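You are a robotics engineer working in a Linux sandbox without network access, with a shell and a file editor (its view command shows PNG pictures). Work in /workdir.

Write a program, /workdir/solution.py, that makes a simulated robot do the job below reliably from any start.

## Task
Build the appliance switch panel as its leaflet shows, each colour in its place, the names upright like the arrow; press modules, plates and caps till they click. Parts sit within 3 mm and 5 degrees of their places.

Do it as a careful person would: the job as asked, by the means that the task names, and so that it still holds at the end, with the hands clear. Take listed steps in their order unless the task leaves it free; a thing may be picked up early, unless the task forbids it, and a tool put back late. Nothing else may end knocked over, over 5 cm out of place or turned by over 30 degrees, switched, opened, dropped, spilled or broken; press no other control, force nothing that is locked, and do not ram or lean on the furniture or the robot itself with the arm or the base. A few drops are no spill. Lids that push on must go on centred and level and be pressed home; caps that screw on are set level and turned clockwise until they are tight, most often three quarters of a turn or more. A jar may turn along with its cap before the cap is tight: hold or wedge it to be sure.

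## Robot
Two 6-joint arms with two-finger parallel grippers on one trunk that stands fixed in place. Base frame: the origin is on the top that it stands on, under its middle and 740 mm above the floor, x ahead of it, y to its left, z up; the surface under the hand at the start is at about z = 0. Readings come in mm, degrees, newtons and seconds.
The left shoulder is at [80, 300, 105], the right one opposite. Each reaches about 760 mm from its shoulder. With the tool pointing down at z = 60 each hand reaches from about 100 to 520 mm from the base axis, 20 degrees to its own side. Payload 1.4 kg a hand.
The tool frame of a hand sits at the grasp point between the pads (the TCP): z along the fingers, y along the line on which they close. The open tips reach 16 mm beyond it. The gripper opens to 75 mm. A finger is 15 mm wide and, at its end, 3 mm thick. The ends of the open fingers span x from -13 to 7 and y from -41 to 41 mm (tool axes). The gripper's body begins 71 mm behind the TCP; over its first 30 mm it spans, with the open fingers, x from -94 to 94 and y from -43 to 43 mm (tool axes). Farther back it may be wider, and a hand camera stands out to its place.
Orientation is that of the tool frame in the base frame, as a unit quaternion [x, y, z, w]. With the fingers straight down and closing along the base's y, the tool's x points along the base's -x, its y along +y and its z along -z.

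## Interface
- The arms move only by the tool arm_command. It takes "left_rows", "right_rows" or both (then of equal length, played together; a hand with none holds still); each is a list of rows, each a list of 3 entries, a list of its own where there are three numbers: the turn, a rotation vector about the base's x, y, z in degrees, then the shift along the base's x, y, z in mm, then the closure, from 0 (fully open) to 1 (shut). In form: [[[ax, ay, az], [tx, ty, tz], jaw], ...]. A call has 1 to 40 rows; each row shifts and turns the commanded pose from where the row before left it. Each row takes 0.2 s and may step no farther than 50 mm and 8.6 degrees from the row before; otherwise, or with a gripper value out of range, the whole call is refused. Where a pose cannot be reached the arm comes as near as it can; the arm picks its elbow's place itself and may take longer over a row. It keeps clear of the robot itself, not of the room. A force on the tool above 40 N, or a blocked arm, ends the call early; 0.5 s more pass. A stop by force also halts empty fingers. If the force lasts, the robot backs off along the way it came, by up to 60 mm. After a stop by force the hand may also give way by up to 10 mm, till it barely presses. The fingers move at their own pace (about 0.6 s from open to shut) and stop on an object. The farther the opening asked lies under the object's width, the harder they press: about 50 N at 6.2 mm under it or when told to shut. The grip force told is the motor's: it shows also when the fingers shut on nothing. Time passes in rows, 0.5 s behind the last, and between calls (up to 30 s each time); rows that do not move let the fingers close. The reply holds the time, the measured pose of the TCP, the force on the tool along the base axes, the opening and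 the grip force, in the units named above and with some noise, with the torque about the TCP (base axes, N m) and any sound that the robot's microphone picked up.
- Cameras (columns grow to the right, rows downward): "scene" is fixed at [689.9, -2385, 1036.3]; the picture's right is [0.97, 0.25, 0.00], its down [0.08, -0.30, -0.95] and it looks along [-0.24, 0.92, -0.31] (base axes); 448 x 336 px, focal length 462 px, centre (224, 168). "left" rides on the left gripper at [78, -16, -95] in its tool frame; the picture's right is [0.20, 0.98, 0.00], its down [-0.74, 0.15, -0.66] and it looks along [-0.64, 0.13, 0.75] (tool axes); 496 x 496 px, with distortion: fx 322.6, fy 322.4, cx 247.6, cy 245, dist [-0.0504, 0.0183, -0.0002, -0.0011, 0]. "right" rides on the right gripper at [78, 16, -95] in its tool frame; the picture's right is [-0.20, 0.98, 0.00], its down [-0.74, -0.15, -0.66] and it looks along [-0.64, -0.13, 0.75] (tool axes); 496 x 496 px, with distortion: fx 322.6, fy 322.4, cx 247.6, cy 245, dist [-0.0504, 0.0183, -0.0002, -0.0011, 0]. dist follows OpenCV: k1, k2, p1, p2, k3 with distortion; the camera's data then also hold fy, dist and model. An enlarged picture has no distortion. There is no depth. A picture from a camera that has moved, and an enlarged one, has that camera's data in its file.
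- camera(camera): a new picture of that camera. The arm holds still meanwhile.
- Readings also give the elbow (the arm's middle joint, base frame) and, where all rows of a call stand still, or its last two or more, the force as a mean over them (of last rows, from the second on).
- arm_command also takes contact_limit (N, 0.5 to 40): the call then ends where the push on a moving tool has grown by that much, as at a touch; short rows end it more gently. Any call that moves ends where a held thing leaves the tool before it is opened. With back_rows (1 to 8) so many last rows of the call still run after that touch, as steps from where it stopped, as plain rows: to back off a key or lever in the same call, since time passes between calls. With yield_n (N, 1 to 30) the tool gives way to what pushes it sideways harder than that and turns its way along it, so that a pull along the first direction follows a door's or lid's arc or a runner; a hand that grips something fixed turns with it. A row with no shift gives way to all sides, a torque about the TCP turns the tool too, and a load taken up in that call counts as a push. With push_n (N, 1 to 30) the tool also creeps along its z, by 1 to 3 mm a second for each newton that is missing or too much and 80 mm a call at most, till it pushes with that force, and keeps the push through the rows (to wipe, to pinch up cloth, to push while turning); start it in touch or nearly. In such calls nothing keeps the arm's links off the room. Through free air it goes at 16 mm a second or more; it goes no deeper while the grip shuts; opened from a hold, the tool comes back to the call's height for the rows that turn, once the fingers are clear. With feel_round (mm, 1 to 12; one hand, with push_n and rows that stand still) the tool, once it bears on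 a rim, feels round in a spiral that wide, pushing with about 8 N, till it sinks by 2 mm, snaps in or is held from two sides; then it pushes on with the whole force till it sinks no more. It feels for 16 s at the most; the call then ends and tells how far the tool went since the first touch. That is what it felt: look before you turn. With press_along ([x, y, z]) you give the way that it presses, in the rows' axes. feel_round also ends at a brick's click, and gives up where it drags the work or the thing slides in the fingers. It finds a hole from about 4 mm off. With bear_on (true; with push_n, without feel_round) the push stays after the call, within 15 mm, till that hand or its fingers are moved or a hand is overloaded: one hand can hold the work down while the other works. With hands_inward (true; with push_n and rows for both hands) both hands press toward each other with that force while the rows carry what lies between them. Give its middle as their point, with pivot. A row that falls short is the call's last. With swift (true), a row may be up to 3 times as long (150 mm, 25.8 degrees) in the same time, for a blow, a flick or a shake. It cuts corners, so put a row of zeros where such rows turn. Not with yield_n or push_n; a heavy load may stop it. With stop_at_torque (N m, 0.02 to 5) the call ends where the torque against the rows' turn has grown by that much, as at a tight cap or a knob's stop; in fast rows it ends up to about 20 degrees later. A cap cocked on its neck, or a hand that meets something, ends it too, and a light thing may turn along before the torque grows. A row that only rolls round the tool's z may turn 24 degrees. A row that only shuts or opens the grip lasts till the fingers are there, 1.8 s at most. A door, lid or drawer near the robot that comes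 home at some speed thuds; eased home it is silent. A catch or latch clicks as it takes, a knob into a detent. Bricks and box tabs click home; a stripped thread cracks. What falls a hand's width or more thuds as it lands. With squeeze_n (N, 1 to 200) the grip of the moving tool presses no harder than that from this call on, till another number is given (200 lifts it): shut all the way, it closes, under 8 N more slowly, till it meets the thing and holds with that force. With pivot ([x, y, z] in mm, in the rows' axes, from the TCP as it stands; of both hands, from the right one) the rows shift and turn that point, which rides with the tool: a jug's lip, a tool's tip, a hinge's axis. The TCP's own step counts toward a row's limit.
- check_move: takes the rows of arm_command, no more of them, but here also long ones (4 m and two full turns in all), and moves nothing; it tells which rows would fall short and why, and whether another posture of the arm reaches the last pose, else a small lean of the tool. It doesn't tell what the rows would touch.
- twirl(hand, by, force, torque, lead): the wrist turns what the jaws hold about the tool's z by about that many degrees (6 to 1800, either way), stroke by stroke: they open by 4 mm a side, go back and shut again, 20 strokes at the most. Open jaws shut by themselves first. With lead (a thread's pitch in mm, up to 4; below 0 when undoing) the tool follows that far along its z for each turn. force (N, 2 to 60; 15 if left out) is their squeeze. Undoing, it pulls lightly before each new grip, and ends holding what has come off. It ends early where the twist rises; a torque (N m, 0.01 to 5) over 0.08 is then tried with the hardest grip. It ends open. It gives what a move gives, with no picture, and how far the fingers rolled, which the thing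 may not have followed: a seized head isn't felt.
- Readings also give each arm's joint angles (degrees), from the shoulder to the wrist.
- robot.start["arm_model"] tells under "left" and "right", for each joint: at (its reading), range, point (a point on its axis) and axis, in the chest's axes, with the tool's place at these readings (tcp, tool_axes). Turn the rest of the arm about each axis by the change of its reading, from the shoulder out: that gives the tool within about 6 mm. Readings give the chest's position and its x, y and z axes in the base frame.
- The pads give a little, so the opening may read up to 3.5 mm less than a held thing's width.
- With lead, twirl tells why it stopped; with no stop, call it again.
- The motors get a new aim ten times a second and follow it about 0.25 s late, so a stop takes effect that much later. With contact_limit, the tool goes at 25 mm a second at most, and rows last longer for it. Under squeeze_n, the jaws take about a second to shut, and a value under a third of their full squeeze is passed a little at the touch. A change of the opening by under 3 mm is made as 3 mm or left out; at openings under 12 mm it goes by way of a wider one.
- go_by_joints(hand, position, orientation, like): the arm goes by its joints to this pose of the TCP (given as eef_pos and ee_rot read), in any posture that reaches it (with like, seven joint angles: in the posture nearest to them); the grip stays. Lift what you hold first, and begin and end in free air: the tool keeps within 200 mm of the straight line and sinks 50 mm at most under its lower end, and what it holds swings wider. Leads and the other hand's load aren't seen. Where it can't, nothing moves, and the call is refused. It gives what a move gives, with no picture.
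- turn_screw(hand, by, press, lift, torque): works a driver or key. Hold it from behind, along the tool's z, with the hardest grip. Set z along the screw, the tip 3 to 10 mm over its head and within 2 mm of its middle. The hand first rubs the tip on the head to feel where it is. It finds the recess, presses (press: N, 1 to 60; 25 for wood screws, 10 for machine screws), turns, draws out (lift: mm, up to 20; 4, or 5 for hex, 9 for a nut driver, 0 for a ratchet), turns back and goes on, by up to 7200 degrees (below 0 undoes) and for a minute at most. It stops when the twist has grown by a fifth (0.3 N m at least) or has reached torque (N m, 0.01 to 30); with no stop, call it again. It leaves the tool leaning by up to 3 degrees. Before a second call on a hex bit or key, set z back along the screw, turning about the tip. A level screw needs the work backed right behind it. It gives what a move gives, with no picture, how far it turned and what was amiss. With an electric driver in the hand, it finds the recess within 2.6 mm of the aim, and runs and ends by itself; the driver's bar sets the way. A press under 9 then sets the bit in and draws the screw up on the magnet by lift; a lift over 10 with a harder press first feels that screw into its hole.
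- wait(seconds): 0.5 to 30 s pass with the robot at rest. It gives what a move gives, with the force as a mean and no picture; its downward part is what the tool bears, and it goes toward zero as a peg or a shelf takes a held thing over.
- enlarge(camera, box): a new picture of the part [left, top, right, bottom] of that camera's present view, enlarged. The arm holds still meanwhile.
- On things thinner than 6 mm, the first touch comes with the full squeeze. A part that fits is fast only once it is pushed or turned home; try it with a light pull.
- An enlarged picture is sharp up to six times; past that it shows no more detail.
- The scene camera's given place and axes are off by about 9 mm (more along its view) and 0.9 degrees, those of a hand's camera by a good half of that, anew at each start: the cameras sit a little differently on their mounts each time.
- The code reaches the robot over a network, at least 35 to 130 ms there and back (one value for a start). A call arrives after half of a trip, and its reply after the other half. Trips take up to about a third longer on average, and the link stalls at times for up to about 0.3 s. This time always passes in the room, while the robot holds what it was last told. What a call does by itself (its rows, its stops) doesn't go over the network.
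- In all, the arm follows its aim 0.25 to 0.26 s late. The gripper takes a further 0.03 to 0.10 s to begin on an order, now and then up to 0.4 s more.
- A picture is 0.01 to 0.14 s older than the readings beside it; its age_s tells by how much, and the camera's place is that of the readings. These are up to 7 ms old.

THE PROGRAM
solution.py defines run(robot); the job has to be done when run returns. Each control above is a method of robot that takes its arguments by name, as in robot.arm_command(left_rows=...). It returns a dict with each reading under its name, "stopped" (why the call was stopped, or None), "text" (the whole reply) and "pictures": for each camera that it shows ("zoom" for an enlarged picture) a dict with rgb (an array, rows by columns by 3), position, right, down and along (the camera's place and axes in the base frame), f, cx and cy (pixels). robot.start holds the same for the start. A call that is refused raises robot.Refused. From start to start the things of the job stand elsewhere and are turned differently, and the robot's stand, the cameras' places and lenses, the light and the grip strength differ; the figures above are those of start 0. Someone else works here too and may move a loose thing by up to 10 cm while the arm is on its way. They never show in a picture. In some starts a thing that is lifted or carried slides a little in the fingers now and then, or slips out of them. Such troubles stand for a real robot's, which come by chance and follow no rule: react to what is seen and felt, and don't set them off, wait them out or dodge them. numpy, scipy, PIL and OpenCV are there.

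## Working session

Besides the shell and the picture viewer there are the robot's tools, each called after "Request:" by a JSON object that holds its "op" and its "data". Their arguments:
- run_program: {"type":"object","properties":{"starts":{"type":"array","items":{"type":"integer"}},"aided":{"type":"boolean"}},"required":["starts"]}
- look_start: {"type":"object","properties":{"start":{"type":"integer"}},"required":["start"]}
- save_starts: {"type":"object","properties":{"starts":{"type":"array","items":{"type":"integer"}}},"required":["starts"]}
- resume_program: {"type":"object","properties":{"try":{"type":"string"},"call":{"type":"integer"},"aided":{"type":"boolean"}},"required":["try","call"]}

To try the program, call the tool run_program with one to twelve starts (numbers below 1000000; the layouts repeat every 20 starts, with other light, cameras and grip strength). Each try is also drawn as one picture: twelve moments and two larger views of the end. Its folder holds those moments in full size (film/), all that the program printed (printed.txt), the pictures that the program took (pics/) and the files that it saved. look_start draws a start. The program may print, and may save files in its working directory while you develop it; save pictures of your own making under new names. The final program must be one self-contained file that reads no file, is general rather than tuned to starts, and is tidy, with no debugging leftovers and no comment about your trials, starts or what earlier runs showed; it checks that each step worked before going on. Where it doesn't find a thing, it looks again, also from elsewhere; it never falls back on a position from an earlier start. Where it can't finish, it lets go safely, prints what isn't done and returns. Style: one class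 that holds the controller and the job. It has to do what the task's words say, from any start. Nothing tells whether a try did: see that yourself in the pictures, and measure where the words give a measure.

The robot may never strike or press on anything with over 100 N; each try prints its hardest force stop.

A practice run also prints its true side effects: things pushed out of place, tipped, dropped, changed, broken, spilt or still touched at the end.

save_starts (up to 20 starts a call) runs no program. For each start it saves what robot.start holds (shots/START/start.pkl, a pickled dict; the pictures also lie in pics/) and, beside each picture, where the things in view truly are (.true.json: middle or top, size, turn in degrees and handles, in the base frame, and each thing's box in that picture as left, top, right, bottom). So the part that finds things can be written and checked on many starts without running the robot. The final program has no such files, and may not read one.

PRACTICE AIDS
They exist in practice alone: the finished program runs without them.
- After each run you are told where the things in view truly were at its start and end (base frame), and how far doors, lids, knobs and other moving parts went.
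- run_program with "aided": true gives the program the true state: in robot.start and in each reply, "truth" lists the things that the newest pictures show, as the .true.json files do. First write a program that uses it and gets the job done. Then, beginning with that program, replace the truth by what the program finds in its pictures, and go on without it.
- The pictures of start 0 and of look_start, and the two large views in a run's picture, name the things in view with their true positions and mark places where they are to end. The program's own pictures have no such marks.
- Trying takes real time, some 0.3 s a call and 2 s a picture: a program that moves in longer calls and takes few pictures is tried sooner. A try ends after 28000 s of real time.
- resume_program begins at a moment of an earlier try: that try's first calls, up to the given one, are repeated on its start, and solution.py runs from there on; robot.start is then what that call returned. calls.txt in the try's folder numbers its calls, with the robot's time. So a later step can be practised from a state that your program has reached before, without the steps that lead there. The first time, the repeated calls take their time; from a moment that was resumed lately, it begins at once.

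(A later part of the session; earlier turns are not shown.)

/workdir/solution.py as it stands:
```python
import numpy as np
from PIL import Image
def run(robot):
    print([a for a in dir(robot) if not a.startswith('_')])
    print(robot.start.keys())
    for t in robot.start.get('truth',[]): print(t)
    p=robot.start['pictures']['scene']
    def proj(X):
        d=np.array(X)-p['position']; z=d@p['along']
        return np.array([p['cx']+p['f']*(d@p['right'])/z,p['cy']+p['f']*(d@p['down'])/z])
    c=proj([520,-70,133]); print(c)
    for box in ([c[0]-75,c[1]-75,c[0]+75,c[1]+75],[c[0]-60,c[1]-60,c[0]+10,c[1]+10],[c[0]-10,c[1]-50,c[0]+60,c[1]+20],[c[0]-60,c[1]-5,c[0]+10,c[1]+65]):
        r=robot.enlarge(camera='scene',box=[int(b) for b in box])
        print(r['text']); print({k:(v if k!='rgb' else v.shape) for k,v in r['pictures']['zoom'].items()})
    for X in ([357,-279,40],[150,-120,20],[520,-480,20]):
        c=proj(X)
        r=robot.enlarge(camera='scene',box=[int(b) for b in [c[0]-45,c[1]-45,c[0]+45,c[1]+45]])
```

View /tmp/a.png

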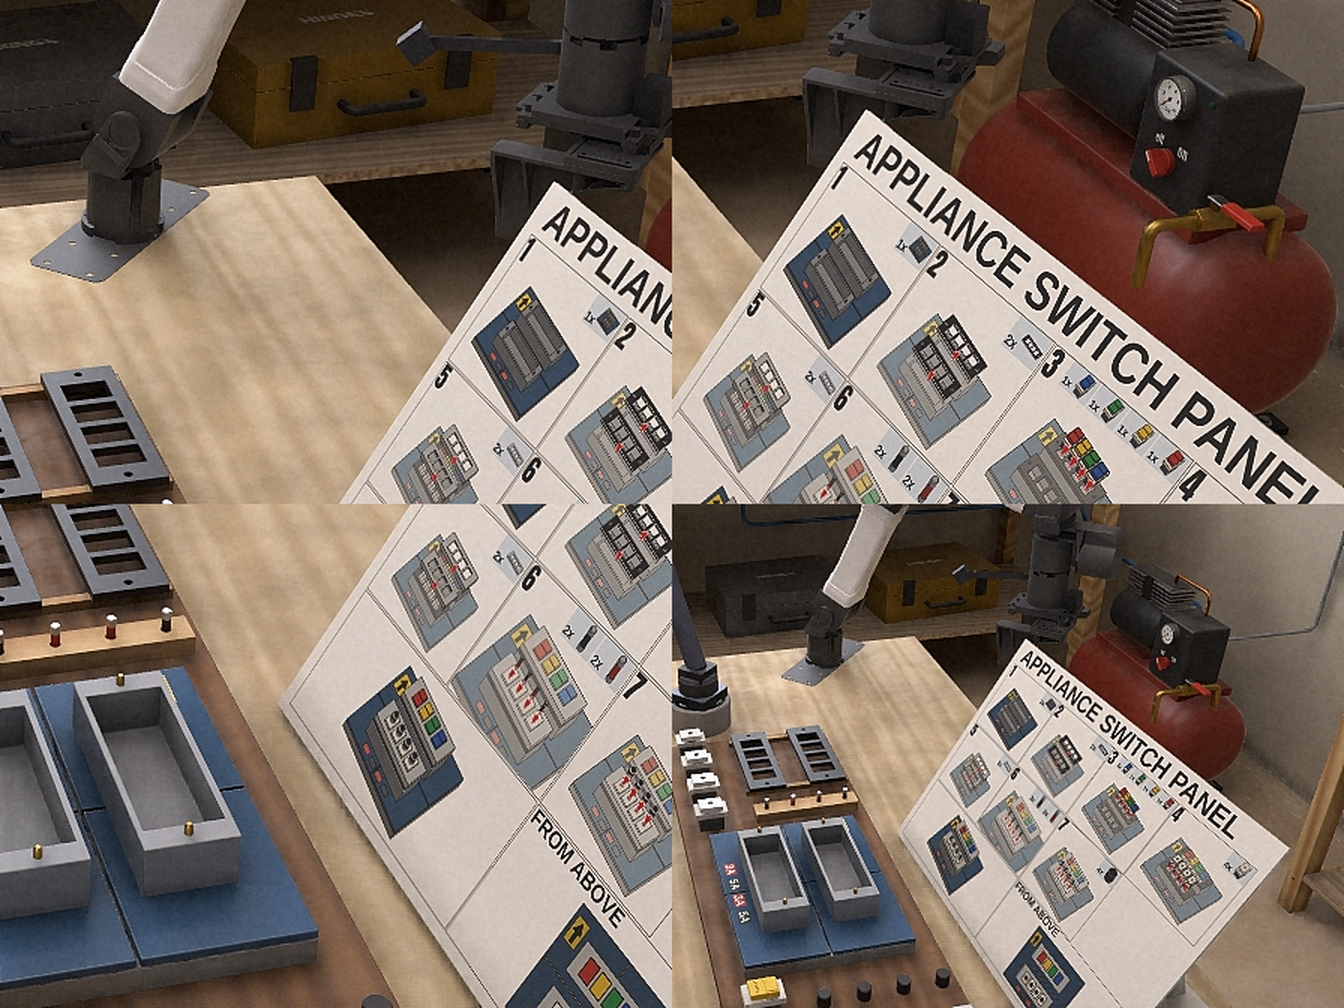

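View /tmp/b.png

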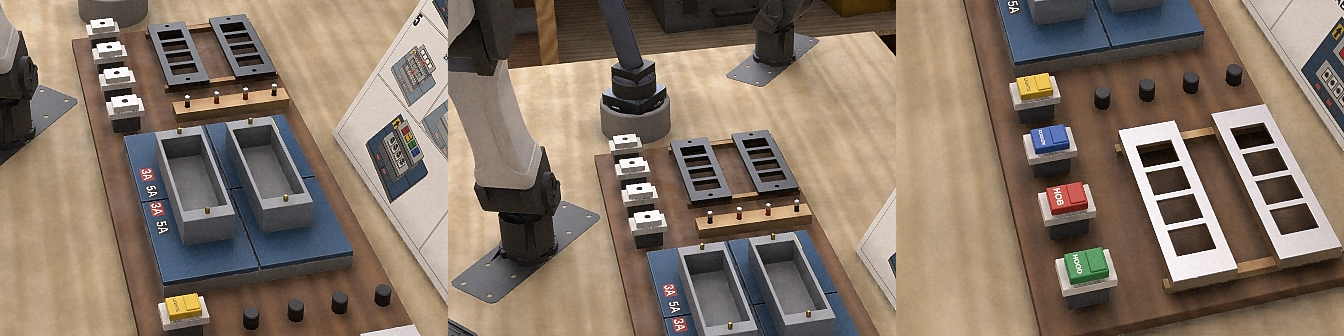

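```bash
cd /workdir; mkdir -p dev; cat > dev/kin.py <<'EOF'
import numpy as np, pickle
from scipy.spatial.transform import Rotation as Rot
from scipy.optimize import least_squares
s=pickle.load(open('/workdir/shots/0/start.pkl','rb'))
M=s['arm_model']['right']
def fk(q,M=M,chest=np.array([0,0,105.])):
    T=np.eye(4)
    for i in range(7):
        a=np.array(M['axis'][i]); 
        if not a.any(): continue
        R=Rot.from_rotvec(a/np.linalg.norm(a)*np.radians(q[i]-M['at'][i])).as_matrix(); p=np.array(M['point'][i])
        A=np.eye(4);A[:3,:3]=R;A[:3,3]=p-R@p; T=T@A
    E=np.eye(4);E[:3,:3]=np.array(M['tool_axes']).T;E[:3,3]=M['tcp']
    T=T@E; T[:3,3]+=chest
    return T
def down(yaw,pitch=0):
    return (Rot.from_euler('z',yaw,degrees=True)*Rot.from_euler('y',180+pitch,degrees=True)).as_matrix()
def ik(p,R):
    lo=np.array([r[0] for r in M['range']],float);hi=np.array([r[1] for r in M['range']],float)
    idx=[0,1,3,4,5,6]
    def f(x):
        q=np.zeros(7);q[idx]=x;T=fk(q)
        return np.r_[T[:3,3]-p,200*Rot.from_matrix(T[:3,:3]@R.T).as_rotvec()]
    az=np.degrees(np.arctan2(p[1]+300,p[0]-60))
    r=least_squares(f,[az,22,80,60,90,0],bounds=(lo[idx],hi[idx]))
    return r.x,np.abs(r.fun).max()
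def uv(u,v,z): c=np.sqrt(.5); return np.array([357+c*(u+v),-279+c*(v-u),z])
if __name__=='__main__':
    np.set_printoptions(precision=0,suppress=True)
    for n,(u,v) in dict(h1=(-340,-85),h4=(-160,-85),f1=(-285,4),f2=(-285,90),fu1=(-163,-22),fu4=(-163,107),p1=(-45,-30),p2=(45,45),m1=(160,-85),m4=(340,-85),c4=(163,107),pl1=(285,4),pl2=(285,90)).items():
        for yaw in (-45,45,135):
            o=[]
            for z in (35,100,160):
                q,e=ik(uv(u,v,z),down(yaw)); o.append(f'{q} {e:.0f}')
            print(n,yaw,*o)
EOF
python3 dev/kin.py
```

```text
h1 -45 [ 75. -19. 141.  58.  88. 118.] 9 [ 75. -22. 128.  74.  88. 118.] 9 [ 75. -21. 114.  87.  88. 118.] 9
h1 45 [ 83.  -4. 130.  55.  90.  38.] 0 [ 83.  -8. 118.  70.  90.  38.] 0 [ 83.  -8. 104.  84.  90.  38.] 0
h1 135 [ 98.  -4. 130.  55.  90. -37.] 0 [ 98.  -8. 118.  70.  90. -37.] 0 [ 98.  -8. 104.  84.  90. -37.] 0
h4 -45 [ 15. -22. 143.  59.  90.  60.] 0 [ 15. -25. 130.  75.  90.  60.] 0 [ 15. -24. 116.  88.  90.  60.] 1
h4 45 [ 34. -16. 139.  57.  90. -11.] 0 [ 34. -19. 126.  73.  90. -11.] 0 [ 34. -18. 112.  86.  90. -11.] 0
h4 135 [ 49. -28. 146.  62.  90. -86.] 0 [ 49. -30. 132.  78.  90. -86.] 0 [ 49. -29. 119.  88.  90. -86.] 6
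f1 -45 [ 56.  -5. 130.  55.  90. 101.] 0 [ 56.  -8. 118.  70.  90. 101.] 0 [ 56.  -8. 104.  84.  90. 101.] 0
f1 45 [ 63.   7. 118.  55.  90.  18.] 0 [ 63.   4. 107.  70.  90.  18.] 0 [63.  4. 93. 83. 90. 18.] 0
f1 135 [ 75.   2. 123.  54.  90. -60.] 0 [ 75.  -1. 111.  70.  90. -60.] 0 [ 75.  -1.  98.  83.  90. -60.] 0
f2 -45 [ 53.  13. 110.  56.  90.  98.] 0 [53. 10. 99. 71. 90. 98.] 0 [53. 11. 85. 84. 90. 98.] 0
f2 45 [59. 24. 96. 60. 90. 14.] 0 [59. 22. 84. 74. 90. 14.] 0 [59. 23. 69. 88. 90. 14.] 0
f2 135 [ 68.  18. 104.  58.  90. -67.] 0 [ 68.  16.  93.  72.  90. -67.] 0 [ 68.  16.  78.  86.  90. -67.] 0
fu1 -45 [ 24.  -8. 133.  55.  90.  69.] 0 [ 24. -12. 121.  71.  90.  69.] 0 [ 24. -12. 107.  85.  90.  69.] 0
fu1 45 [ 38.  -1. 127.  54.  90.  -7.] 0 [ 38.  -5. 115.  70.  90.  -7.] 0 [ 38.  -5. 101.  84.  90.  -7.] 0
fu1 135 [ 48. -12. 136.  56.  90. -87.] 0 [ 48. -15. 123.  72.  90. -87.] 0 [ 48. -14. 109.  85.  90. -87.] 0
fu4 -45 [ 32.  18. 104.  58.  90.  77.] 0 [32. 15. 93. 72. 90. 77.] 0 [32. 16. 79. 86. 90. 77.] 0
fu4 45 [40. 26. 94. 61. 90. -5.] 0 [40. 23. 82. 75. 90. -5.] 0 [40. 24. 67. 88. 90. -5.] 1
fu4 135 [ 47.  16. 107.  57.  90. -88.] 0 [ 47.  13.  95.  71.  90. -88.] 0 [ 47.  14.  81.  85.  90. -88.] 0
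p1 -45 [  0.   4. 121.  55.  90.  45.] 0 [  0.   1. 109.  70.  90.  45.] 0 [ 0.  1. 96. 83. 90. 45.] 0
p1 45 [ 13.   6. 119.  55.  90. -32.] 0 [ 13.   3. 108.  70.  90. -32.] 0 [ 13.   3.  94.  83.  90. -32.] 0
p1 135 [  17.   -7.  132.   55.   90. -118.] 1 [  17.  -11.  120.   71.   90. -118.] 1 [  17.  -10.  106.   84.   90. -118.] 1
p2 -45 [-1. 29. 89. 62. 90. 44.] 0 [-1. 27. 77. 76. 90. 44.] 0 [-2. 27. 64. 88. 90. 44.] 5
p2 45 [  8.  30.  88.  63.  90. -37.] 0 [  8.  28.  76.  77.  90. -37.] 0 [  8.  27.  63.  88.  90. -37.] 5
p2 135 [  12.   17.  106.   57.   92. -118.] 17 [  12.   14.   94.   71.   92. -118.] 17 [  12.   15.   80.   85.   92. -118.] 17
m1 -45 [-26.  36.  78.  66.  90.  19.] 0 [-26.  35.  64.  81.  90.  19.] 0 [-26.  32.  56.  88.  90.  19.] 11
m1 45 [-18.  31.  86.  63.  90. -63.] 0 [-18.  29.  74.  77.  90. -63.] 0 [-18.  28.  62.  88.  90. -63.] 6
m1 135 [  -6.   21.  102.   59.  100. -118.] 81 [  -6.   18.   91.   73.  100. -118.] 81 [  -6.   18.   77.   86.  100. -118.] 81
m4 -45 [-31.  72.  14.  82.  90.  14.] 36 [-32.  65.  14.  86.  90.  14.] 46 [-32.  59.  14.  88.  90.  14.] 58
m4 45 [-26.  72.  14.  87.  90. -72.] 24 [-26.  63.  17.  88.  91. -73.] 34 [-26.  56.  20.  88.  91. -73.] 47
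m4 135 [ -18.   67.   25.   88.  101. -118.] 122 [ -18.   58.   30.   88.  101. -118.] 123 [ -18.   50.   32.   88.  100. -118.] 124
c4 -45 [-6. 66. 24. 88. 90. 40.] 8 [-6. 56. 29. 88. 90. 40.] 23 [-6. 48. 32. 88. 89. 40.] 41
c4 45 [  1.  66.  24.  88.  90. -44.] 7 [  2.  56.  30.  88.  90. -44.] 23 [  2.  48.  32.  88.  91. -45.] 40
c4 135 [   6.   47.   60.   74.   94. -118.] 40 [   6.   47.   44.   88.   94. -118.] 40 [   6.   40.   46.   88.   94. -118.] 39
pl1 -45 [-22.  71.  14.  86.  90.  24.] 29 [-22.  63.  16.  88.  90.  24.] 41 [-22.  56.  19.  88.  89.  25.] 56
pl1 45 [-15.  71.  15.  88.  90. -61.] 20 [-15.  61.  21.  88.  91. -62.] 33 [-15.  54.  24.  88.  91. -62.] 48
pl1 135 [  -9.   64.   29.   88.   98. -118.] 90 [  -9.   54.   34.   88.   98. -118.] 91 [  -9.   47.   36.   88.   98. -118.] 91
pl2 -45 [-14.  72.  14.  80.  90.  32.] 48 [-14.  66.  14.  83.  90.  33.] 60 [-14.  60.  14.  85.  89.  33.] 73
pl2 45 [ -8.  72.  14.  82.  90. -55.] 43 [ -8.  66.  14.  85.  91. -55.] 53 [ -8.  60.  14.  87.  91. -56.] 66
pl2 135 [  -3.   71.   16.   88.   96. -118.] 72 [  -3.   62.   21.   88.   96. -118.] 72 [  -3.   55.   24.   88.   96. -118.] 72
```

```bash
cd /workdir; cat > dev/base.py <<'EOF'
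import numpy as np, pickle
from scipy.spatial.transform import Rotation as Rot
np.set_printoptions(precision=2,suppress=True,linewidth=200)
def down(yaw,pitch=0,roll=0):
    # pitch>0: fingers lean forward (away from camera side)
    return (Rot.from_euler('z',yaw,degrees=True)*Rot.from_euler('x',roll,degrees=True)*Rot.from_euler('y',180-pitch,degrees=True)).as_matrix()
def uv(u,v,z): c=np.sqrt(.5); return np.array([357+c*(u+v),-279+c*(v-u),z])
class B:
    def __init__(s,robot):
        s.r=robot; s.last=robot.start; s.p=np.array(s.last['right_eef_pos']); s.R=Rot.from_quat(s.last['right_ee_rot']).as_matrix(); s.jaw=0.; s.log=[]; s.n=0
    def rec(s,r,tag=''):
        s.n+=1; s.last=r
        d={k:v for k,v in r.items() if k!='pictures'}; d['tag']=tag; d['n']=s.n; d['cmd']=(s.p.copy(),s.R.copy())
        d['pictures']={c:{a:b for a,b in p.items() if a!='rgb'} for c,p in r.get('pictures',{}).items()}
        s.log.append(d); return r
    def save(s): pickle.dump(s.log,open('log.pkl','wb'))
    def meas(s): return np.array(s.last['right_eef_pos']),Rot.from_quat(s.last['right_ee_rot']).as_matrix()
    def go(s,p,R,jaw=None,step=30,hold=2,**kw):
        if jaw is not None: s.jaw=jaw
        d=np.array(p)-s.p; w=Rot.from_matrix(R@s.R.T).as_rotvec(degrees=True)
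        n=int(max(1,np.ceil(np.linalg.norm(d)/step),np.ceil(np.linalg.norm(w)/7)))
        rows=[[list(w/n),list(d/n),s.jaw]]*n+[[[0,0,0],[0,0,0],s.jaw]]*hold
        s.p=np.array(p,float); s.R=R
        while rows:
            r=s.rec(s.r.arm_command(right_rows=rows[:40],**kw),'go'); rows=rows[40:]
        m,Rm=s.meas()
        print(s.n,'go',s.p,'err',m-s.p,Rot.from_matrix(Rm@R.T).as_rotvec(degrees=True),'F',r['right_contact_force'],'q',r['right_joint angles'],r['stopped'],list(r.get('pictures',{})))
        return r
    def cam(s,c='right'): return s.rec(s.r.camera(camera=c),'cam')['pictures'][c]
    def zoom(s,box,c='right'): return s.rec(s.r.enlarge(camera=c,box=[int(b) for b in box]),'zoom')['pictures']['zoom']
EOF
cat > dev/e1.py <<'EOF'
def run(robot):
    b=B(robot)
    r=b.go(b.p+[0,0,40],b.R); print(r['text'])
    b.go(b.p,b.R)
    b.go(uv(0,-120,170),down(45,10)); b.cam()
    b.go(uv(0,40,190),down(45,45)); b.cam()
    for box in ([0,0,248,248],[248,0,496,248],[124,60,372,308]): b.zoom(box)
    b.go(uv(0,0,140),down(45,0)); b.cam()
    b.zoom([124,0,372,248])
    b.go(uv(0,70,120),down(45,0)); b.cam()
    b.go(uv(-160,70,100),down(45,0)); b.cam()
    b.go(uv(-280,70,100),down(45,0)); b.cam()
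    b.go(uv(-250,-50,110),down(45,0)); b.cam()
    b.go(uv(-160,-60,90),down(45,0)); b.cam()
    b.go(uv(0,-60,130),down(45,0)); b.cam()
    b.go(uv(180,-70,100),down(45,0)); b.cam()
    b.go(uv(170,0,100),down(-45,20)); b.cam()
    b.go(uv(270,0,100),down(-45,30)); b.cam()
    b.save()
EOF
cat dev/base.py dev/e1.py > solution.py
```

```text
(no output)
```

Request:
{"op": "run_program", "data": {"starts": [14]}}

```text
start 14: the program ran to its end; ended at 32 s after 30 calls; force stops 0; side effects: none; picture: runs/004_start14/film.png
truly, at the start (base frame, mm): grid frame middle [219.0, -14.0, 24.0], turned -45.0 degrees; grid frame middle [158.0, -75.0, 24.0], turned -45.0 degrees; front plate middle [622.0, -417.0, 26.0], turned -45.0 degrees; front plate middle [561.0, -478.0, 26.0], turned -45.0 degrees; red switch module middle [495.0, -537.0, 31.0], turned -45.0 degrees; fuse holder middle [184.0, -226.0, 31.0], turned -45.0 degrees; yellow switch module middle [410.0, -453.0, 31.0], turned -45.0 degrees; fuse holder middle [141.0, -184.0, 31.0], turned -45.0 degrees; green switch module middle [537.0, -580.0, 31.0], turned -45.0 degrees; fuse holder middle [99.0, -141.0, 31.0], turned -45.0 degrees; blue switch module middle [453.0, -495.0, 31.0], turned -45.0 degrees; fuse holder middle [57.0, -99.0, 31.0], turned -45.0 degrees; tiled switch panel middle [357.0, -279.0, 42.0], turned -45.0 degrees; switch kit board middle [357.0, -279.0, 13.0], turned -45.0 degrees
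truly, at the end (base frame, mm): grid frame middle [158.0, -75.0, 24.0], turned -45.0 degrees; front plate middle [622.0, -417.0, 26.0], turned -45.0 degrees; front plate middle [561.0, -478.0, 26.0], turned -45.0 degrees; red switch module middle [495.0, -537.0, 31.0], turned -45.0 degrees; fuse holder middle [184.0, -226.0, 31.0], turned -45.0 degrees; yellow switch module middle [410.0, -453.0, 31.0], turned -45.0 degrees; fuse holder middle [141.0, -184.0, 31.0], turned -45.0 degrees; green switch module middle [537.0, -580.0, 31.0], turned -45.0 degrees; fuse holder middle [99.0, -141.0, 31.0], turned -45.0 degrees; blue switch module middle [453.0, -495.0, 31.0], turned -45.0 degrees; fuse holder middle [57.0, -99.0, 31.0], turned -45.0 degrees; tiled switch panel middle [357.0, -279.0, 42.0], turned -45.0 degrees; switch kit board middle [357.0, -279.0, 13.0], turned -45.0 degrees; switch panel leaflet middle [614.0, -167.0, 133.0], turned -42.0 degrees; blue t-shirt middle [877.0, -427.0, 44.0], its own corners (two of the hem, then the upper outer ends) [[938.0, -355.0, 4.0], [883.0, -448.0, 2.0], [843.0, -279.0, 12.0], [968.0, -421.0, 1.0]], the middle of its top edge [777.0, -483.0, 4.0], 12% lying open
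e: 0.2
left_joint angles: [0.6, 25.2, 0.0, 75.9, 79.5, 89.4, 0.7]
left_elbow: [191.9, 298.9, 344.0]
right_eef_pos: [185.8, -628.5, 159.1]
right_ee_rot: [0.008, 1.0, -0.006, -0.002]
right_contact_force: [-3.4, 6.9, -3.7]
right_mean force: [-2.4, 4.85, -2.4]
right_wrist_torque: [-0.06, -0.01, -0.04]
right_gripper_width: 74.9
right_grasp_force: 0.1
right_joint angles: [-62.5, 22.5, 0.0, 69.7, 87.3, 90.5, -61.5]
right_elbow: [116.2, -407.0, 348.9]
right joints allow a turn about the tool's z of: [0.0, -50.0]
chest position: [0.0, 0.0, 105.1]
chest axes: [[1.0, 0.0, 0.0], [0.0, 1.0, 0.0], [0.0, 0.0, 1.0]]
2 go [ 186.7 -629.9  157.2] err [-1.   1.5  2. ] [-0.57 -0.23 -0.11] F [-2.9, 5.6, -3.2] q [-62.5, 22.5, 0.0, 69.7, 87.3, 90.5, -61.5] None []
3 go [ 272.15 -363.85  170.  ] err [-0.95 -1.85  0.7 ] [-0.22  0.96  0.36] F [3.5, -0.9, 2.3] q [-13.7, -9.1, 0.0, 101.5, 83.3, 82.0, -58.7] None []
5 go [ 385.28 -250.72  190.  ] err [ 0.92 -4.48 -1.9 ] [-0.97  1.18 -0.26] F [3.1, -1.8, 2.0] q [-2.9, -9.0, 0.0, 104.7, 51.8, 59.4, -38.5] None []
10 go [ 357. -279.  140.] err [-1.4  0.7  0.9] [ 0.75 -0.31  0.28] F [-4.6, -1.1, -2.5] q [8.9, 12.6, 0.0, 86.8, 80.2, 89.3, -36.4] None []
13 go [ 406.5 -229.5  120. ] err [-4.2 -0.6  1. ] [0.44 0.43 0.39] F [-6.0, -1.9, -2.7] q [14.9, 26.2, 0.0, 73.1, 81.0, 89.4, -30.5] None []
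15 go [ 293.36 -116.37  100.  ] err [-0.66  2.17 -3.4 ] [-0.4   1.57  0.54] F [5.5, 3.3, 0.8] q [39.2, 16.8, 0.0, 92.0, 72.7, 89.3, -6.4] None []
17 go [208.51 -31.51 100.  ] err [-3.31 -2.29  2.  ] [0.35 0.64 0.65] F [-2.4, -5.1, -2.1] q [59.0, 16.4, 0.0, 91.1, 72.5, 89.3, 13.4] None []
19 go [ 144.87 -137.58  110.  ] err [2.53 4.38 0.7 ] [0.65 0.52 0.28] F [2.7, 1.7, 1.5] q [58.6, -9.2, 0.0, 116.2, 72.6, 89.3, 13.3] None []
21 go [ 201.44 -208.29   90.  ] err [-1.44  1.89  1.5 ] [-0.39  0.95 -0.33] F [2.5, 1.6, 1.9] q [35.8, -11.9, 0.0, 123.0, 69.8, 89.7, -9.0] None []
23 go [ 314.57 -321.43  130.  ] err [-2.27 -0.47  0.4 ] [-0.53 -0.22 -0.23] F [-4.6, 0.5, -2.6] q [2.1, 2.3, 0.0, 101.0, 76.5, 90.5, -42.7] None []
25 go [ 434.78 -455.78  100.  ] err [-1.18  0.68  4.8 ] [-0.74 -0.31 -0.23] F [-7.1, 2.3, -2.7] q [-16.8, 34.7, 0.0, 63.9, 80.9, 90.6, -61.6] None []
27 go [ 477.21 -399.21  100.  ] err [-1.41 -0.49 -7.8 ] [0.82 1.51 0.62] F [5.3, -1.5, 1.0] q [-12.6, 28.9, 0.0, 75.1, 60.6, 99.9, 30.4] None []
29 go [ 547.92 -469.92  100.  ] err [-4.42  5.82  5.5 ] [ 1.01  0.21 -0.08] F [-7.9, 2.1, -2.7] q [-16.6, 39.8, 0.0, 57.0, 56.9, 103.0, 25.6] None []
```

```bash
cd /workdir; cat > dev/mont.py <<'EOF'
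import sys,glob,numpy as np,cv2
def mont(files,out,cols=3,scale=1.0,rot=False):
    ims=[]
    for f in files:
        a=cv2.imread(f) if isinstance(f,str) else f
        if rot: a=a[::-1,::-1].copy()
        if scale!=1: a=cv2.resize(a,None,fx=scale,fy=scale,interpolation=cv2.INTER_AREA if scale<1 else cv2.INTER_CUBIC)
        if isinstance(f,str): cv2.putText(a,f.split('/')[-1][:-4],(3,12),0,0.4,(0,255,255),1)
        ims.append(a)
    h=max(a.shape[0] for a in ims);w=max(a.shape[1] for a in ims)
    rows=(len(ims)+cols-1)//cols; o=np.zeros((rows*h,cols*w,3),np.uint8)
    for i,a in enumerate(ims): o[i//cols*h:i//cols*h+a.shape[0],i%cols*w:i%cols*w+a.shape[1]]=a
    cv2.imwrite(out,o)
if __name__=='__main__':
    run=glob.glob(f'/workdir/runs/{int(sys.argv[1]):03d}_*')[0]
    fs=[glob.glob(f'{run}/pics/{int(n):03d}_*.png')[0] for n in sys.argv[2].split(',')]
    mont(fs,'/tmp/m.png',int(sys.argv[3]) if len(sys.argv)>3 else 3,float(sys.argv[4]) if len(sys.argv)>4 else 1,len(sys.argv)>5)
EOF
ls runs/004_start14 runs/004_start14/pics | grep -v json | tr '\n' ' '; cat runs/004_start14/calls.txt | head -8
```

```text
runs/004_start14: calls.txt film film.png log.pkl pics printed.txt solution.py  runs/004_start14/pics: 000_left.png 000_right.png 000_scene.png 005_right.png 007_right.png 008_zoom.png 009_zoom.png 010_zoom.png 013_right.png 014_zoom.png 016_right.png 018_right.png 021_right.png 023_right.png 025_right.png 028_right.png 030_right.png 033_right.png 035_right.png 1 1.4 s arm_command
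2 2.8 s arm_command
3 5.8 s arm_command
4 5.9 s camera
5 8.1 s arm_command
6 8.1 s camera
7 8.2 s enlarge
8 8.3 s enlarge
```

```bash
cd /workdir; python3 dev/mont.py 4 5,7,8,9,10,13 3 1 r
```

```text
(no output)
```

View /tmp/m.png

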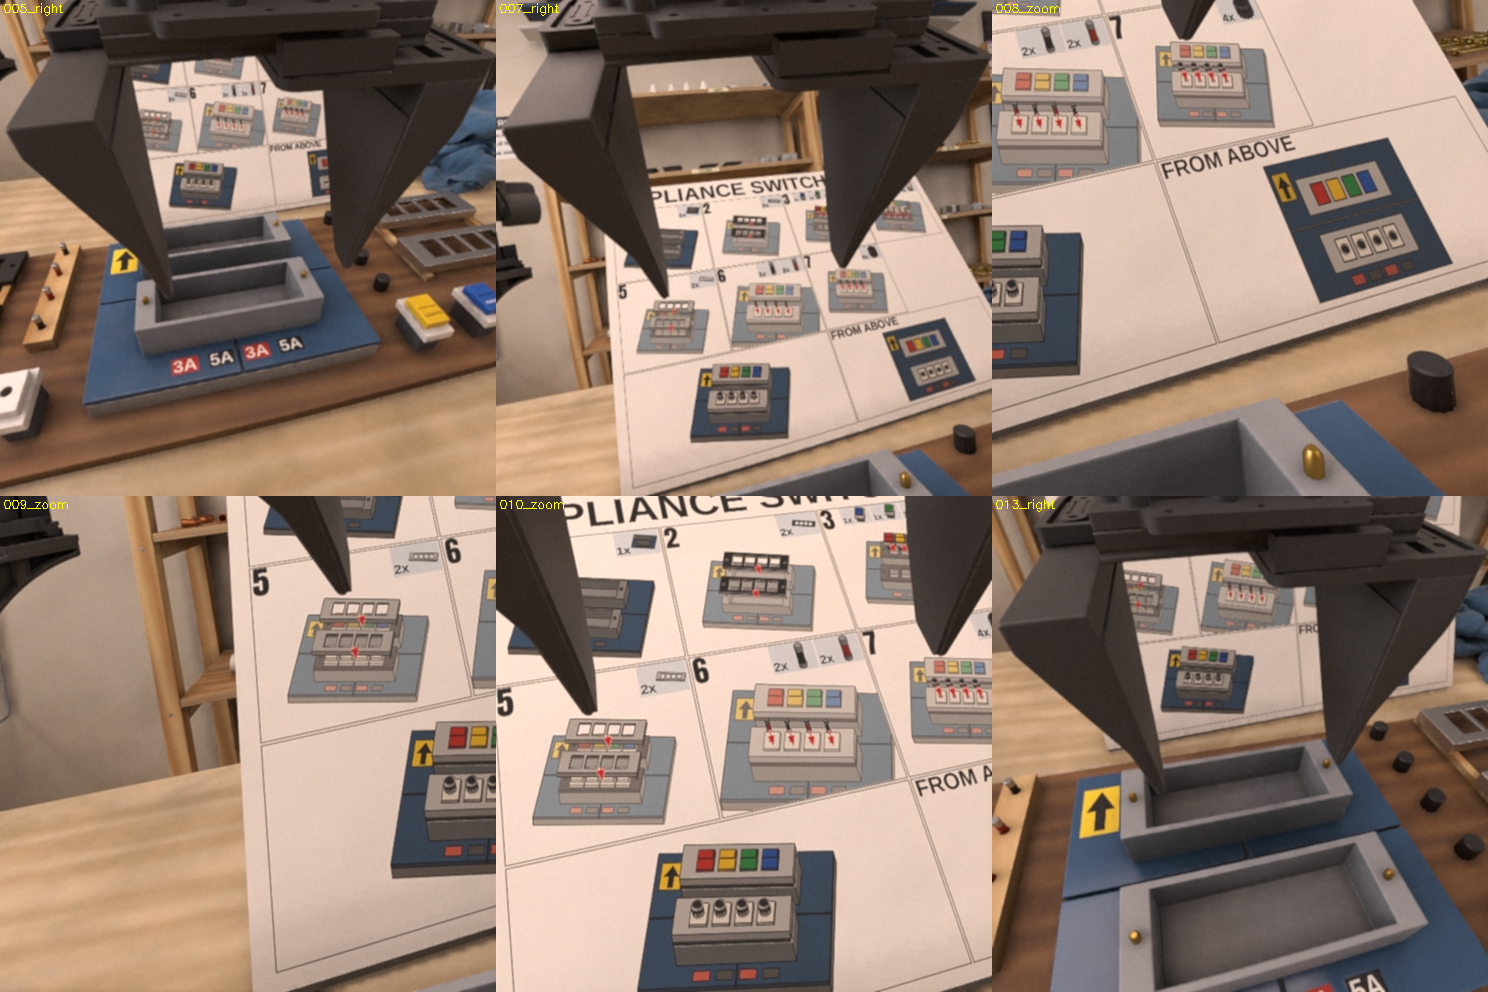

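```bash
cd /workdir; python3 dev/mont.py 4 16,18,21,23,25,28,30,33,35 3 1 r
```

```text
(no output)
```

View /tmp/m.png

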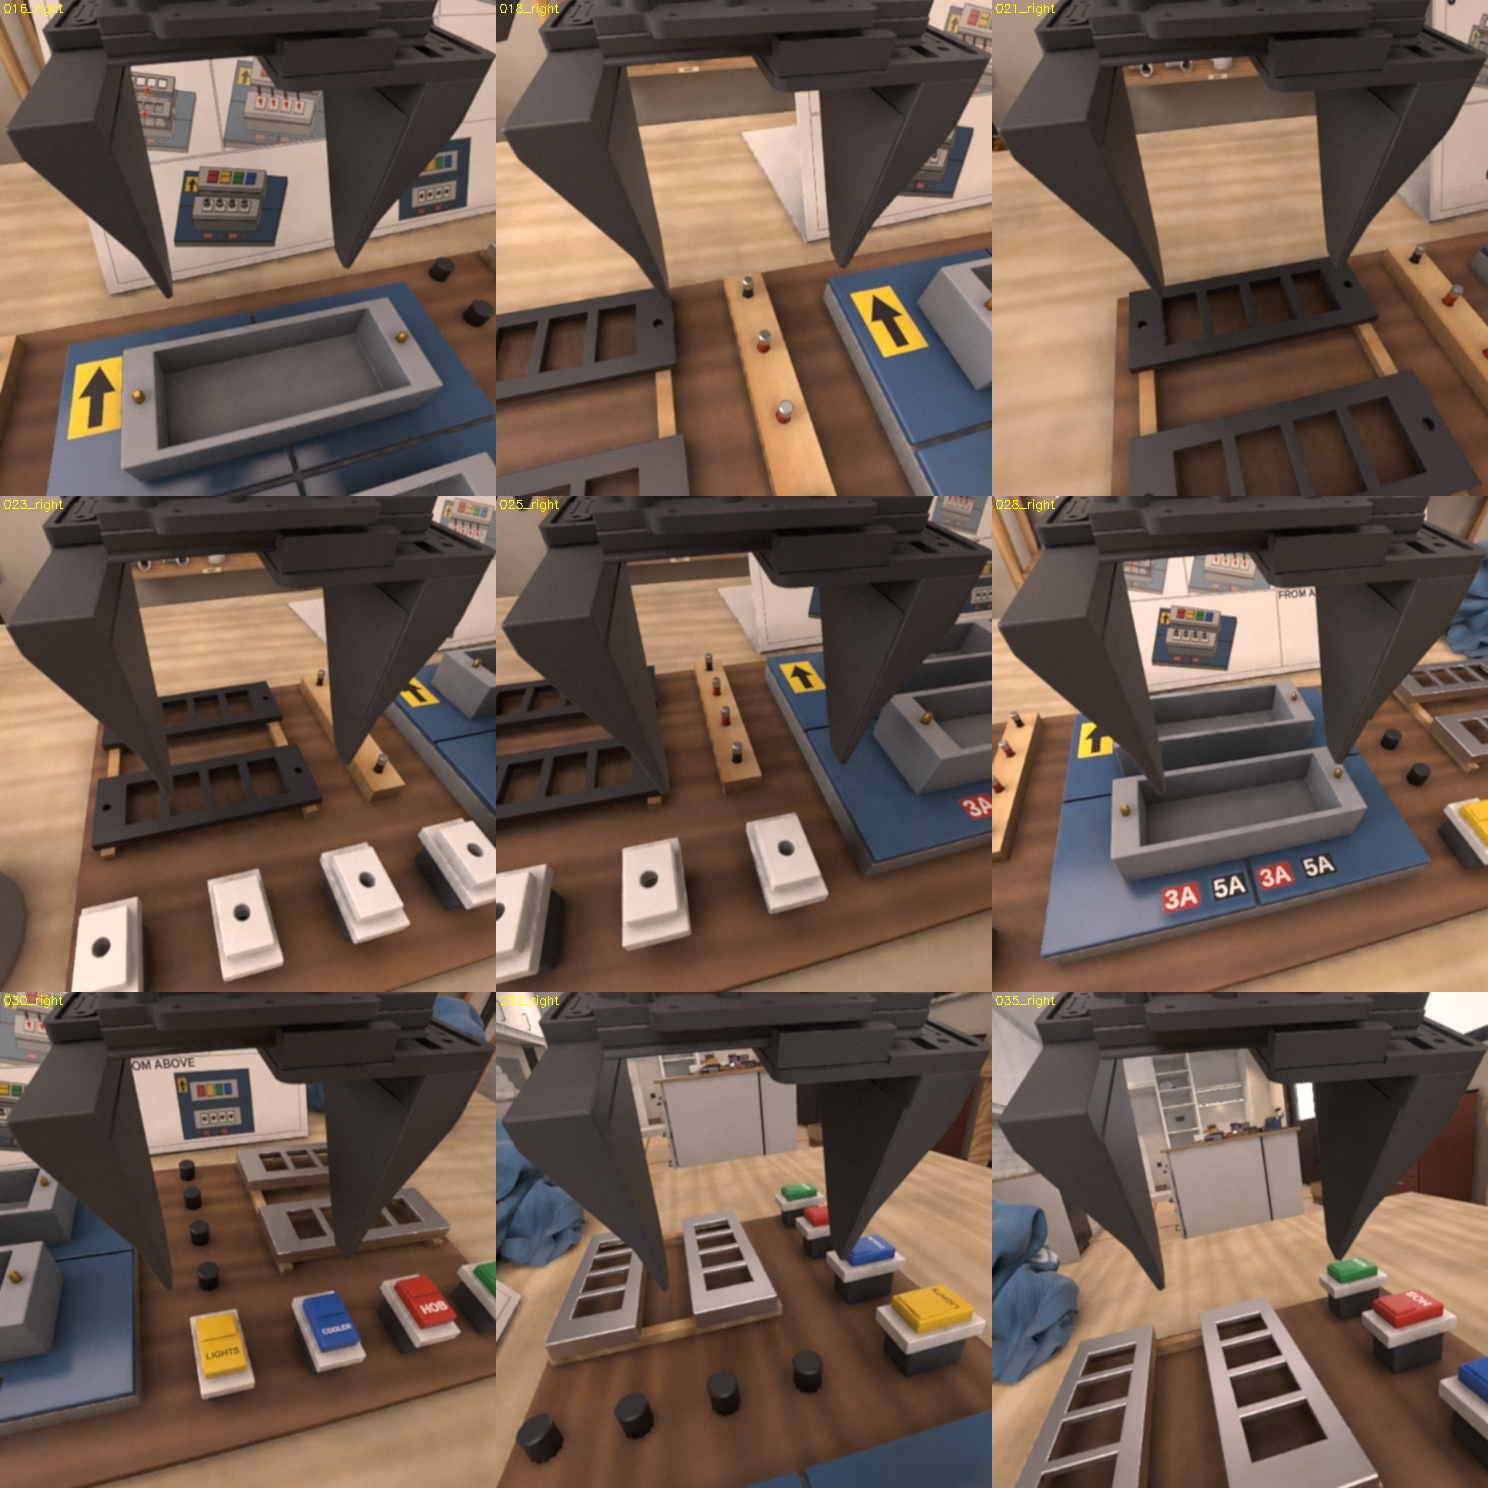

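```bash
cd /workdir
python3 - <<'EOF'
import pickle,numpy as np,cv2,sys
sys.path.insert(0,'dev')
from mont import mont
from kin import uv
out=[]
for i in range(20):
    p=pickle.load(open(f'shots/{i}/start.pkl','rb'))['pictures']['scene']
    def proj(X):
        d=np.array(X)-p['position']; z=d@p['along']
        return np.array([p['cx']+p['f']*(d@p['right'])/z,p['cy']+p['f']*(d@p['down'])/z]),p['f']/z
    c,s=proj(uv(20,110,40))
    if s<0.24: continue
    h=230*s
    A=np.array([[h*2/300,0,c[0]-h],[0,h*2/300,c[1]-h*.7]])
    im=cv2.warpAffine(p['rgb'][...,::-1],A,(300,200),flags=cv2.INTER_CUBIC|cv2.WARP_INVERSE_MAP)
    cv2.putText(im,str(i),(3,12),0,0.5,(0,255,255),1); out.append(im)
mont(out,'/tmp/m.png',4,1.25)
EOF
```

```text
(no output)
```

View /tmp/m.png

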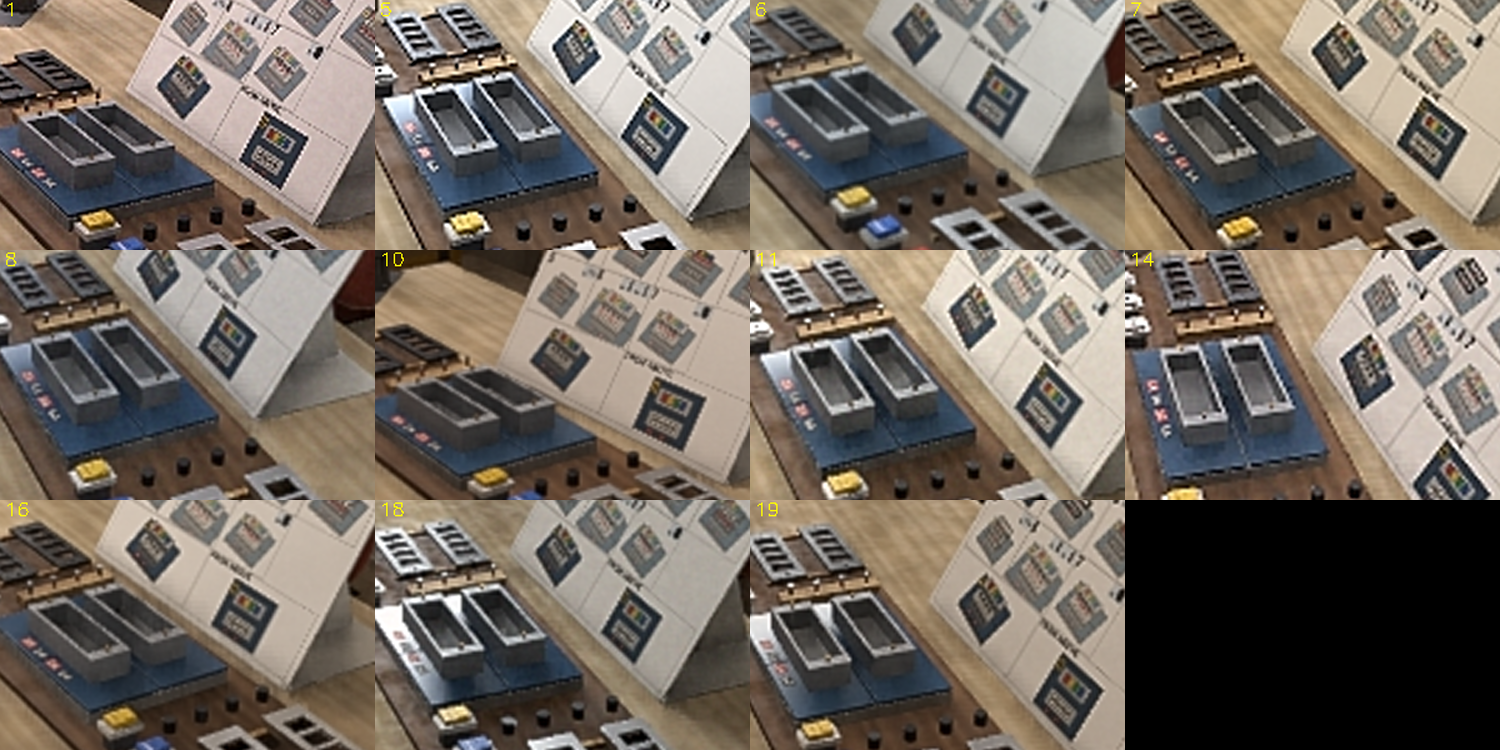

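```bash
cd /workdir; cat >> dev/base.py <<'EOF'
    def zat(s,p,X,k=3):
        d=np.array(X)-p['position']; z=d@p['along']
        c=np.array([p['cx']+p['f']*(d@p['right'])/z,p['cy']+p['f']*(d@p['down'])/z]); h=248/k
        c=np.clip(c,h,496-h)
        return s.zoom([c[0]-h,c[1]-h,c[0]+h,c[1]+h])
EOF
cat > dev/e2.py <<'EOF'
def run(robot):
    b=B(robot)
    b.go(b.p+[0,0,30],b.R)
    def view(P,yaw,pitch,*T,roll=0,k=3):
        b.go(uv(*P),down(yaw,pitch,roll)); p=b.cam()
        for X in T: b.zat(p,uv(*X),k)
    view((220,-150,75),45,25,(220,-85,35))
    view((160,-85,80),45,0,(160,-85,40))
    view((160,-85,85),-45,0,(160,-85,40))
    view((120,-85,80),-45,25,(160,-85,30))
    view((160,21,60),-45,10,(163,21,20))
    view((240,4,65),-45,20,(230,4,30),k=2)
    view((230,4,75),20,10,(230,4,30),k=2)
    view((160,-22,60),45,0,(163,-22,20))
    view((63,-40,100),45,0,(63,-40,65))
    view((0,-40,120),-45,0)
    view((-63,40,100),-45,0,(-63,40,65))
    view((0,40,120),-45,0)
    view((-163,21,80),-45,0,(-163,21,35))
    view((-163,-22,70),45,0,(-163,-22,35),k=4)
    view((-170,-85,80),45,0,(-160,-85,45))
    view((-160,-85,80),-30,0,(-160,-85,45))
    view((-230,4,70),45,0,(-230,4,27),k=2)
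    view((-285,4,70),-45,0)
    view((-285,4,70),45,0)
    view((-285,4,70),135,0)
    view((-220,-85,85),135,0,(-220,-85,45))
    view((-220,-85,150),90,0)
    view((-100,0,150),60,0)
    view((0,0,150),0,0)
    for j in (0.3,0.45,0.7,0.9,1):
        b.go(b.p,b.R,jaw=j,hold=5); print(b.last['right_gripper_width']); p=b.cam()
    b.zoom([165,165,330,330])
    b.save()
EOF
cat dev/base.py dev/e2.py > solution.py
```

```text
(no output)
```

Request:
{"op": "run_program", "data": {"starts": [5]}}

```text
start 5: the program ran to its end; ended at 74 s after 76 calls; force stops 0; side effects: none; picture: runs/005_start5/film.png
truly, at the start (base frame, mm): grid frame middle [219.0, -14.0, 24.0], turned -45.0 degrees; grid frame middle [158.0, -75.0, 24.0], turned -45.0 degrees; front plate middle [622.0, -417.0, 26.0], turned -45.0 degrees; front plate middle [561.0, -478.0, 26.0], turned -45.0 degrees; red switch module middle [495.0, -537.0, 31.0], turned -45.0 degrees; fuse holder middle [184.0, -226.0, 31.0], turned -45.0 degrees; fuse cap middle [457.0, -410.0, 20.0], turned -45.0 degrees; yellow switch module middle [410.0, -453.0, 31.0], turned -45.0 degrees; fuse holder middle [141.0, -184.0, 31.0], turned -45.0 degrees; fuse cap middle [487.0, -380.0, 20.0], turned -45.0 degrees; green switch module middle [537.0, -580.0, 31.0], turned -45.0 degrees; fuse holder middle [99.0, -141.0, 31.0], turned -45.0 degrees; fuse cap middle [518.0, -349.0, 20.0], turned -45.0 degrees; blue switch module middle [453.0, -495.0, 31.0], turned -45.0 degrees; fuse holder middle [57.0, -99.0, 31.0], turned -45.0 degrees; tiled switch panel middle [357.0, -279.0, 42.0], turned -45.0 degrees
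truly, at the end (base frame, mm): grid frame middle [219.0, -14.0, 24.0], turned -45.0 degrees; grid frame middle [158.0, -75.0, 24.0], turned -45.0 degrees; front plate middle [622.0, -417.0, 26.0], turned -45.0 degrees; front plate middle [561.0, -478.0, 26.0], turned -45.0 degrees; red switch module middle [495.0, -537.0, 31.0], turned -45.0 degrees; fuse holder middle [184.0, -226.0, 31.0], turned -45.0 degrees; fuse cap middle [457.0, -410.0, 20.0], turned -45.0 degrees; yellow switch module middle [410.0, -453.0, 31.0], turned -45.0 degrees; fuse holder middle [141.0, -184.0, 31.0], turned -45.0 degrees; fuse cap middle [487.0, -380.0, 20.0], turned -45.0 degrees; green switch module middle [537.0, -580.0, 31.0], turned -45.0 degrees; fuse holder middle [99.0, -141.0, 31.0], turned -45.0 degrees; fuse cap middle [518.0, -349.0, 20.0], turned -45.0 degrees; blue switch module middle [453.0, -495.0, 31.0], turned -45.0 degrees; fuse holder middle [57.0, -99.0, 31.0], turned -45.0 degrees; tiled switch panel middle [357.0, -279.0, 42.0], turned -45.0 degrees
.8, 0.0, 84.7, 77.0, 90.0, 48.4] None []
36 go [ 256.59 -148.89   80.  ] err [ 1.31 -0.71 -1.3 ] [0.03 0.98 0.59] F [3.8, 1.0, 0.6] q [27.2, -1.2, 0.0, 116.5, 65.4, 89.5, 71.7] None []
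39 go [ 226.19 -179.3    70.  ] err [ 1.81  0.9  -0.4 ] [-0.05  0.72 -1.1 ] F [3.7, 1.1, 1.1] q [37.0, -2.5, 0.0, 119.9, 63.2, 89.6, -6.9] None []
42 go [ 176.69 -218.9    80.  ] err [4.21 3.4  1.2 ] [ 0.75 -0.31 -0.84] F [1.7, 1.0, 2.1] q [36.7, -18.1, 0.0, 129.6, 67.7, 89.6, -7.5] None []
45 go [ 183.76 -225.97   80.  ] err [3.14 2.67 1.1 ] [ 0.29 -0.67  1.18] F [0.8, 0.8, 1.3] q [18.5, -22.0, 0.0, 132.1, 69.2, 89.9, 47.2] None []
48 go [ 197.19 -113.54   70.  ] err [-3.69 -3.76 -0.6 ] [ 0.05  0.77 -1.06] F [-1.7, -3.4, -0.4] q [51.8, 1.4, 0.0, 116.1, 63.0, 89.4, 7.9] None []
51 go [158.3  -74.65  70.  ] err [ 1.5   3.65 -0.1 ] [0.3  0.12 0.59] F [2.8, 2.7, 1.0] q [56.3, -6.2, 0.0, 123.2, 62.9, 89.7, 100.7] None []
53 go [158.3  -74.65  70.  ] err [-1.8  -3.35 -0.3 ] [ 0.08  0.41 -1.1 ] F [-1.4, -4.4, -1.6] q [62.9, 4.0, 0.0, 113.2, 62.9, 89.6, 18.9] None []
55 go [158.3  -74.65  70.  ] err [ 0.6   2.95 -2.2 ] [-0.65  0.52 -1.16] F [2.4, 3.4, 0.5] q [75.0, 1.5, 0.0, 116.2, 63.0, 89.7, -58.8] None []
57 go [ 141.33 -183.54   85.  ] err [-0.83  5.44  2.1 ] [ 0.66  0.1  -0.28] F [-0.9, 2.7, 1.8] q [71.7, -25.4, 0.0, 132.8, 72.1, 89.7, -63.0] None []
60 go [ 141.33 -183.54  150.  ] err [-2.83  0.44 -2.7 ] [-0.    0.32  0.97] F [-0.8, -2.0, -2.8] q [64.0, -20.0, 0.0, 115.9, 84.3, 89.8, -27.0] None []
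62 go [ 286.29 -208.29  150.  ] err [-3.09 -0.21  0.5 ] [-0.21  0.14  0.41] F [-3.3, -1.0, -4.0] q [28.0, 1.5, 0.0, 97.4, 81.4, 90.2, -32.4] None []
64 go [ 357. -279.  150.] err [-2.2  1.5  0.9] [-0.34 -0.23  0.8 ] F [-4.7, 0.2, -2.6] q [4.1, 15.0, 0.0, 81.6, 83.2, 90.3, 3.3] None []
66 go [ 357. -279.  150.] err [-2.   1.5  0.9] [-0.34 -0.34  0.8 ] F [-2.6, 0.7, -1.6] q [4.0, 15.0, 0.0, 81.6, 83.1, 90.3, 3.3] None []
52.8
68 go [ 357. -279.  150.] err [-1.9  1.4  1. ] [-0.34 -0.34  0.69] F [-3.6, -0.1, -2.0] q [4.0, 15.0, 0.0, 81.6, 83.1, 90.3, 3.3] None []
40.8
70 go [ 357. -279.  150.] err [-1.8  1.3  1. ] [-0.34 -0.34  0.69] F [-3.7, 0.5, -1.4] q [4.0, 15.1, 0.0, 81.5, 83.1, 90.3, 3.3] None []
23.2
72 go [ 357. -279.  150.] err [-1.8  1.3  1. ] [-0.34 -0.34  0.69] F [-3.8, 0.2, -0.8] q [4.0, 15.1, 0.0, 81.5, 83.1, 90.3, 3.3] None []
8.0
74 go [ 357. -279.  150.] err [-1.8  1.3  1.1] [-0.34 -0.23  0.57] F [-2.8, -0.3, -1.6] q [4.0, 15.1, 0.0, 81.5, 83.1, 90.3, 3.4] None []
0.0
```

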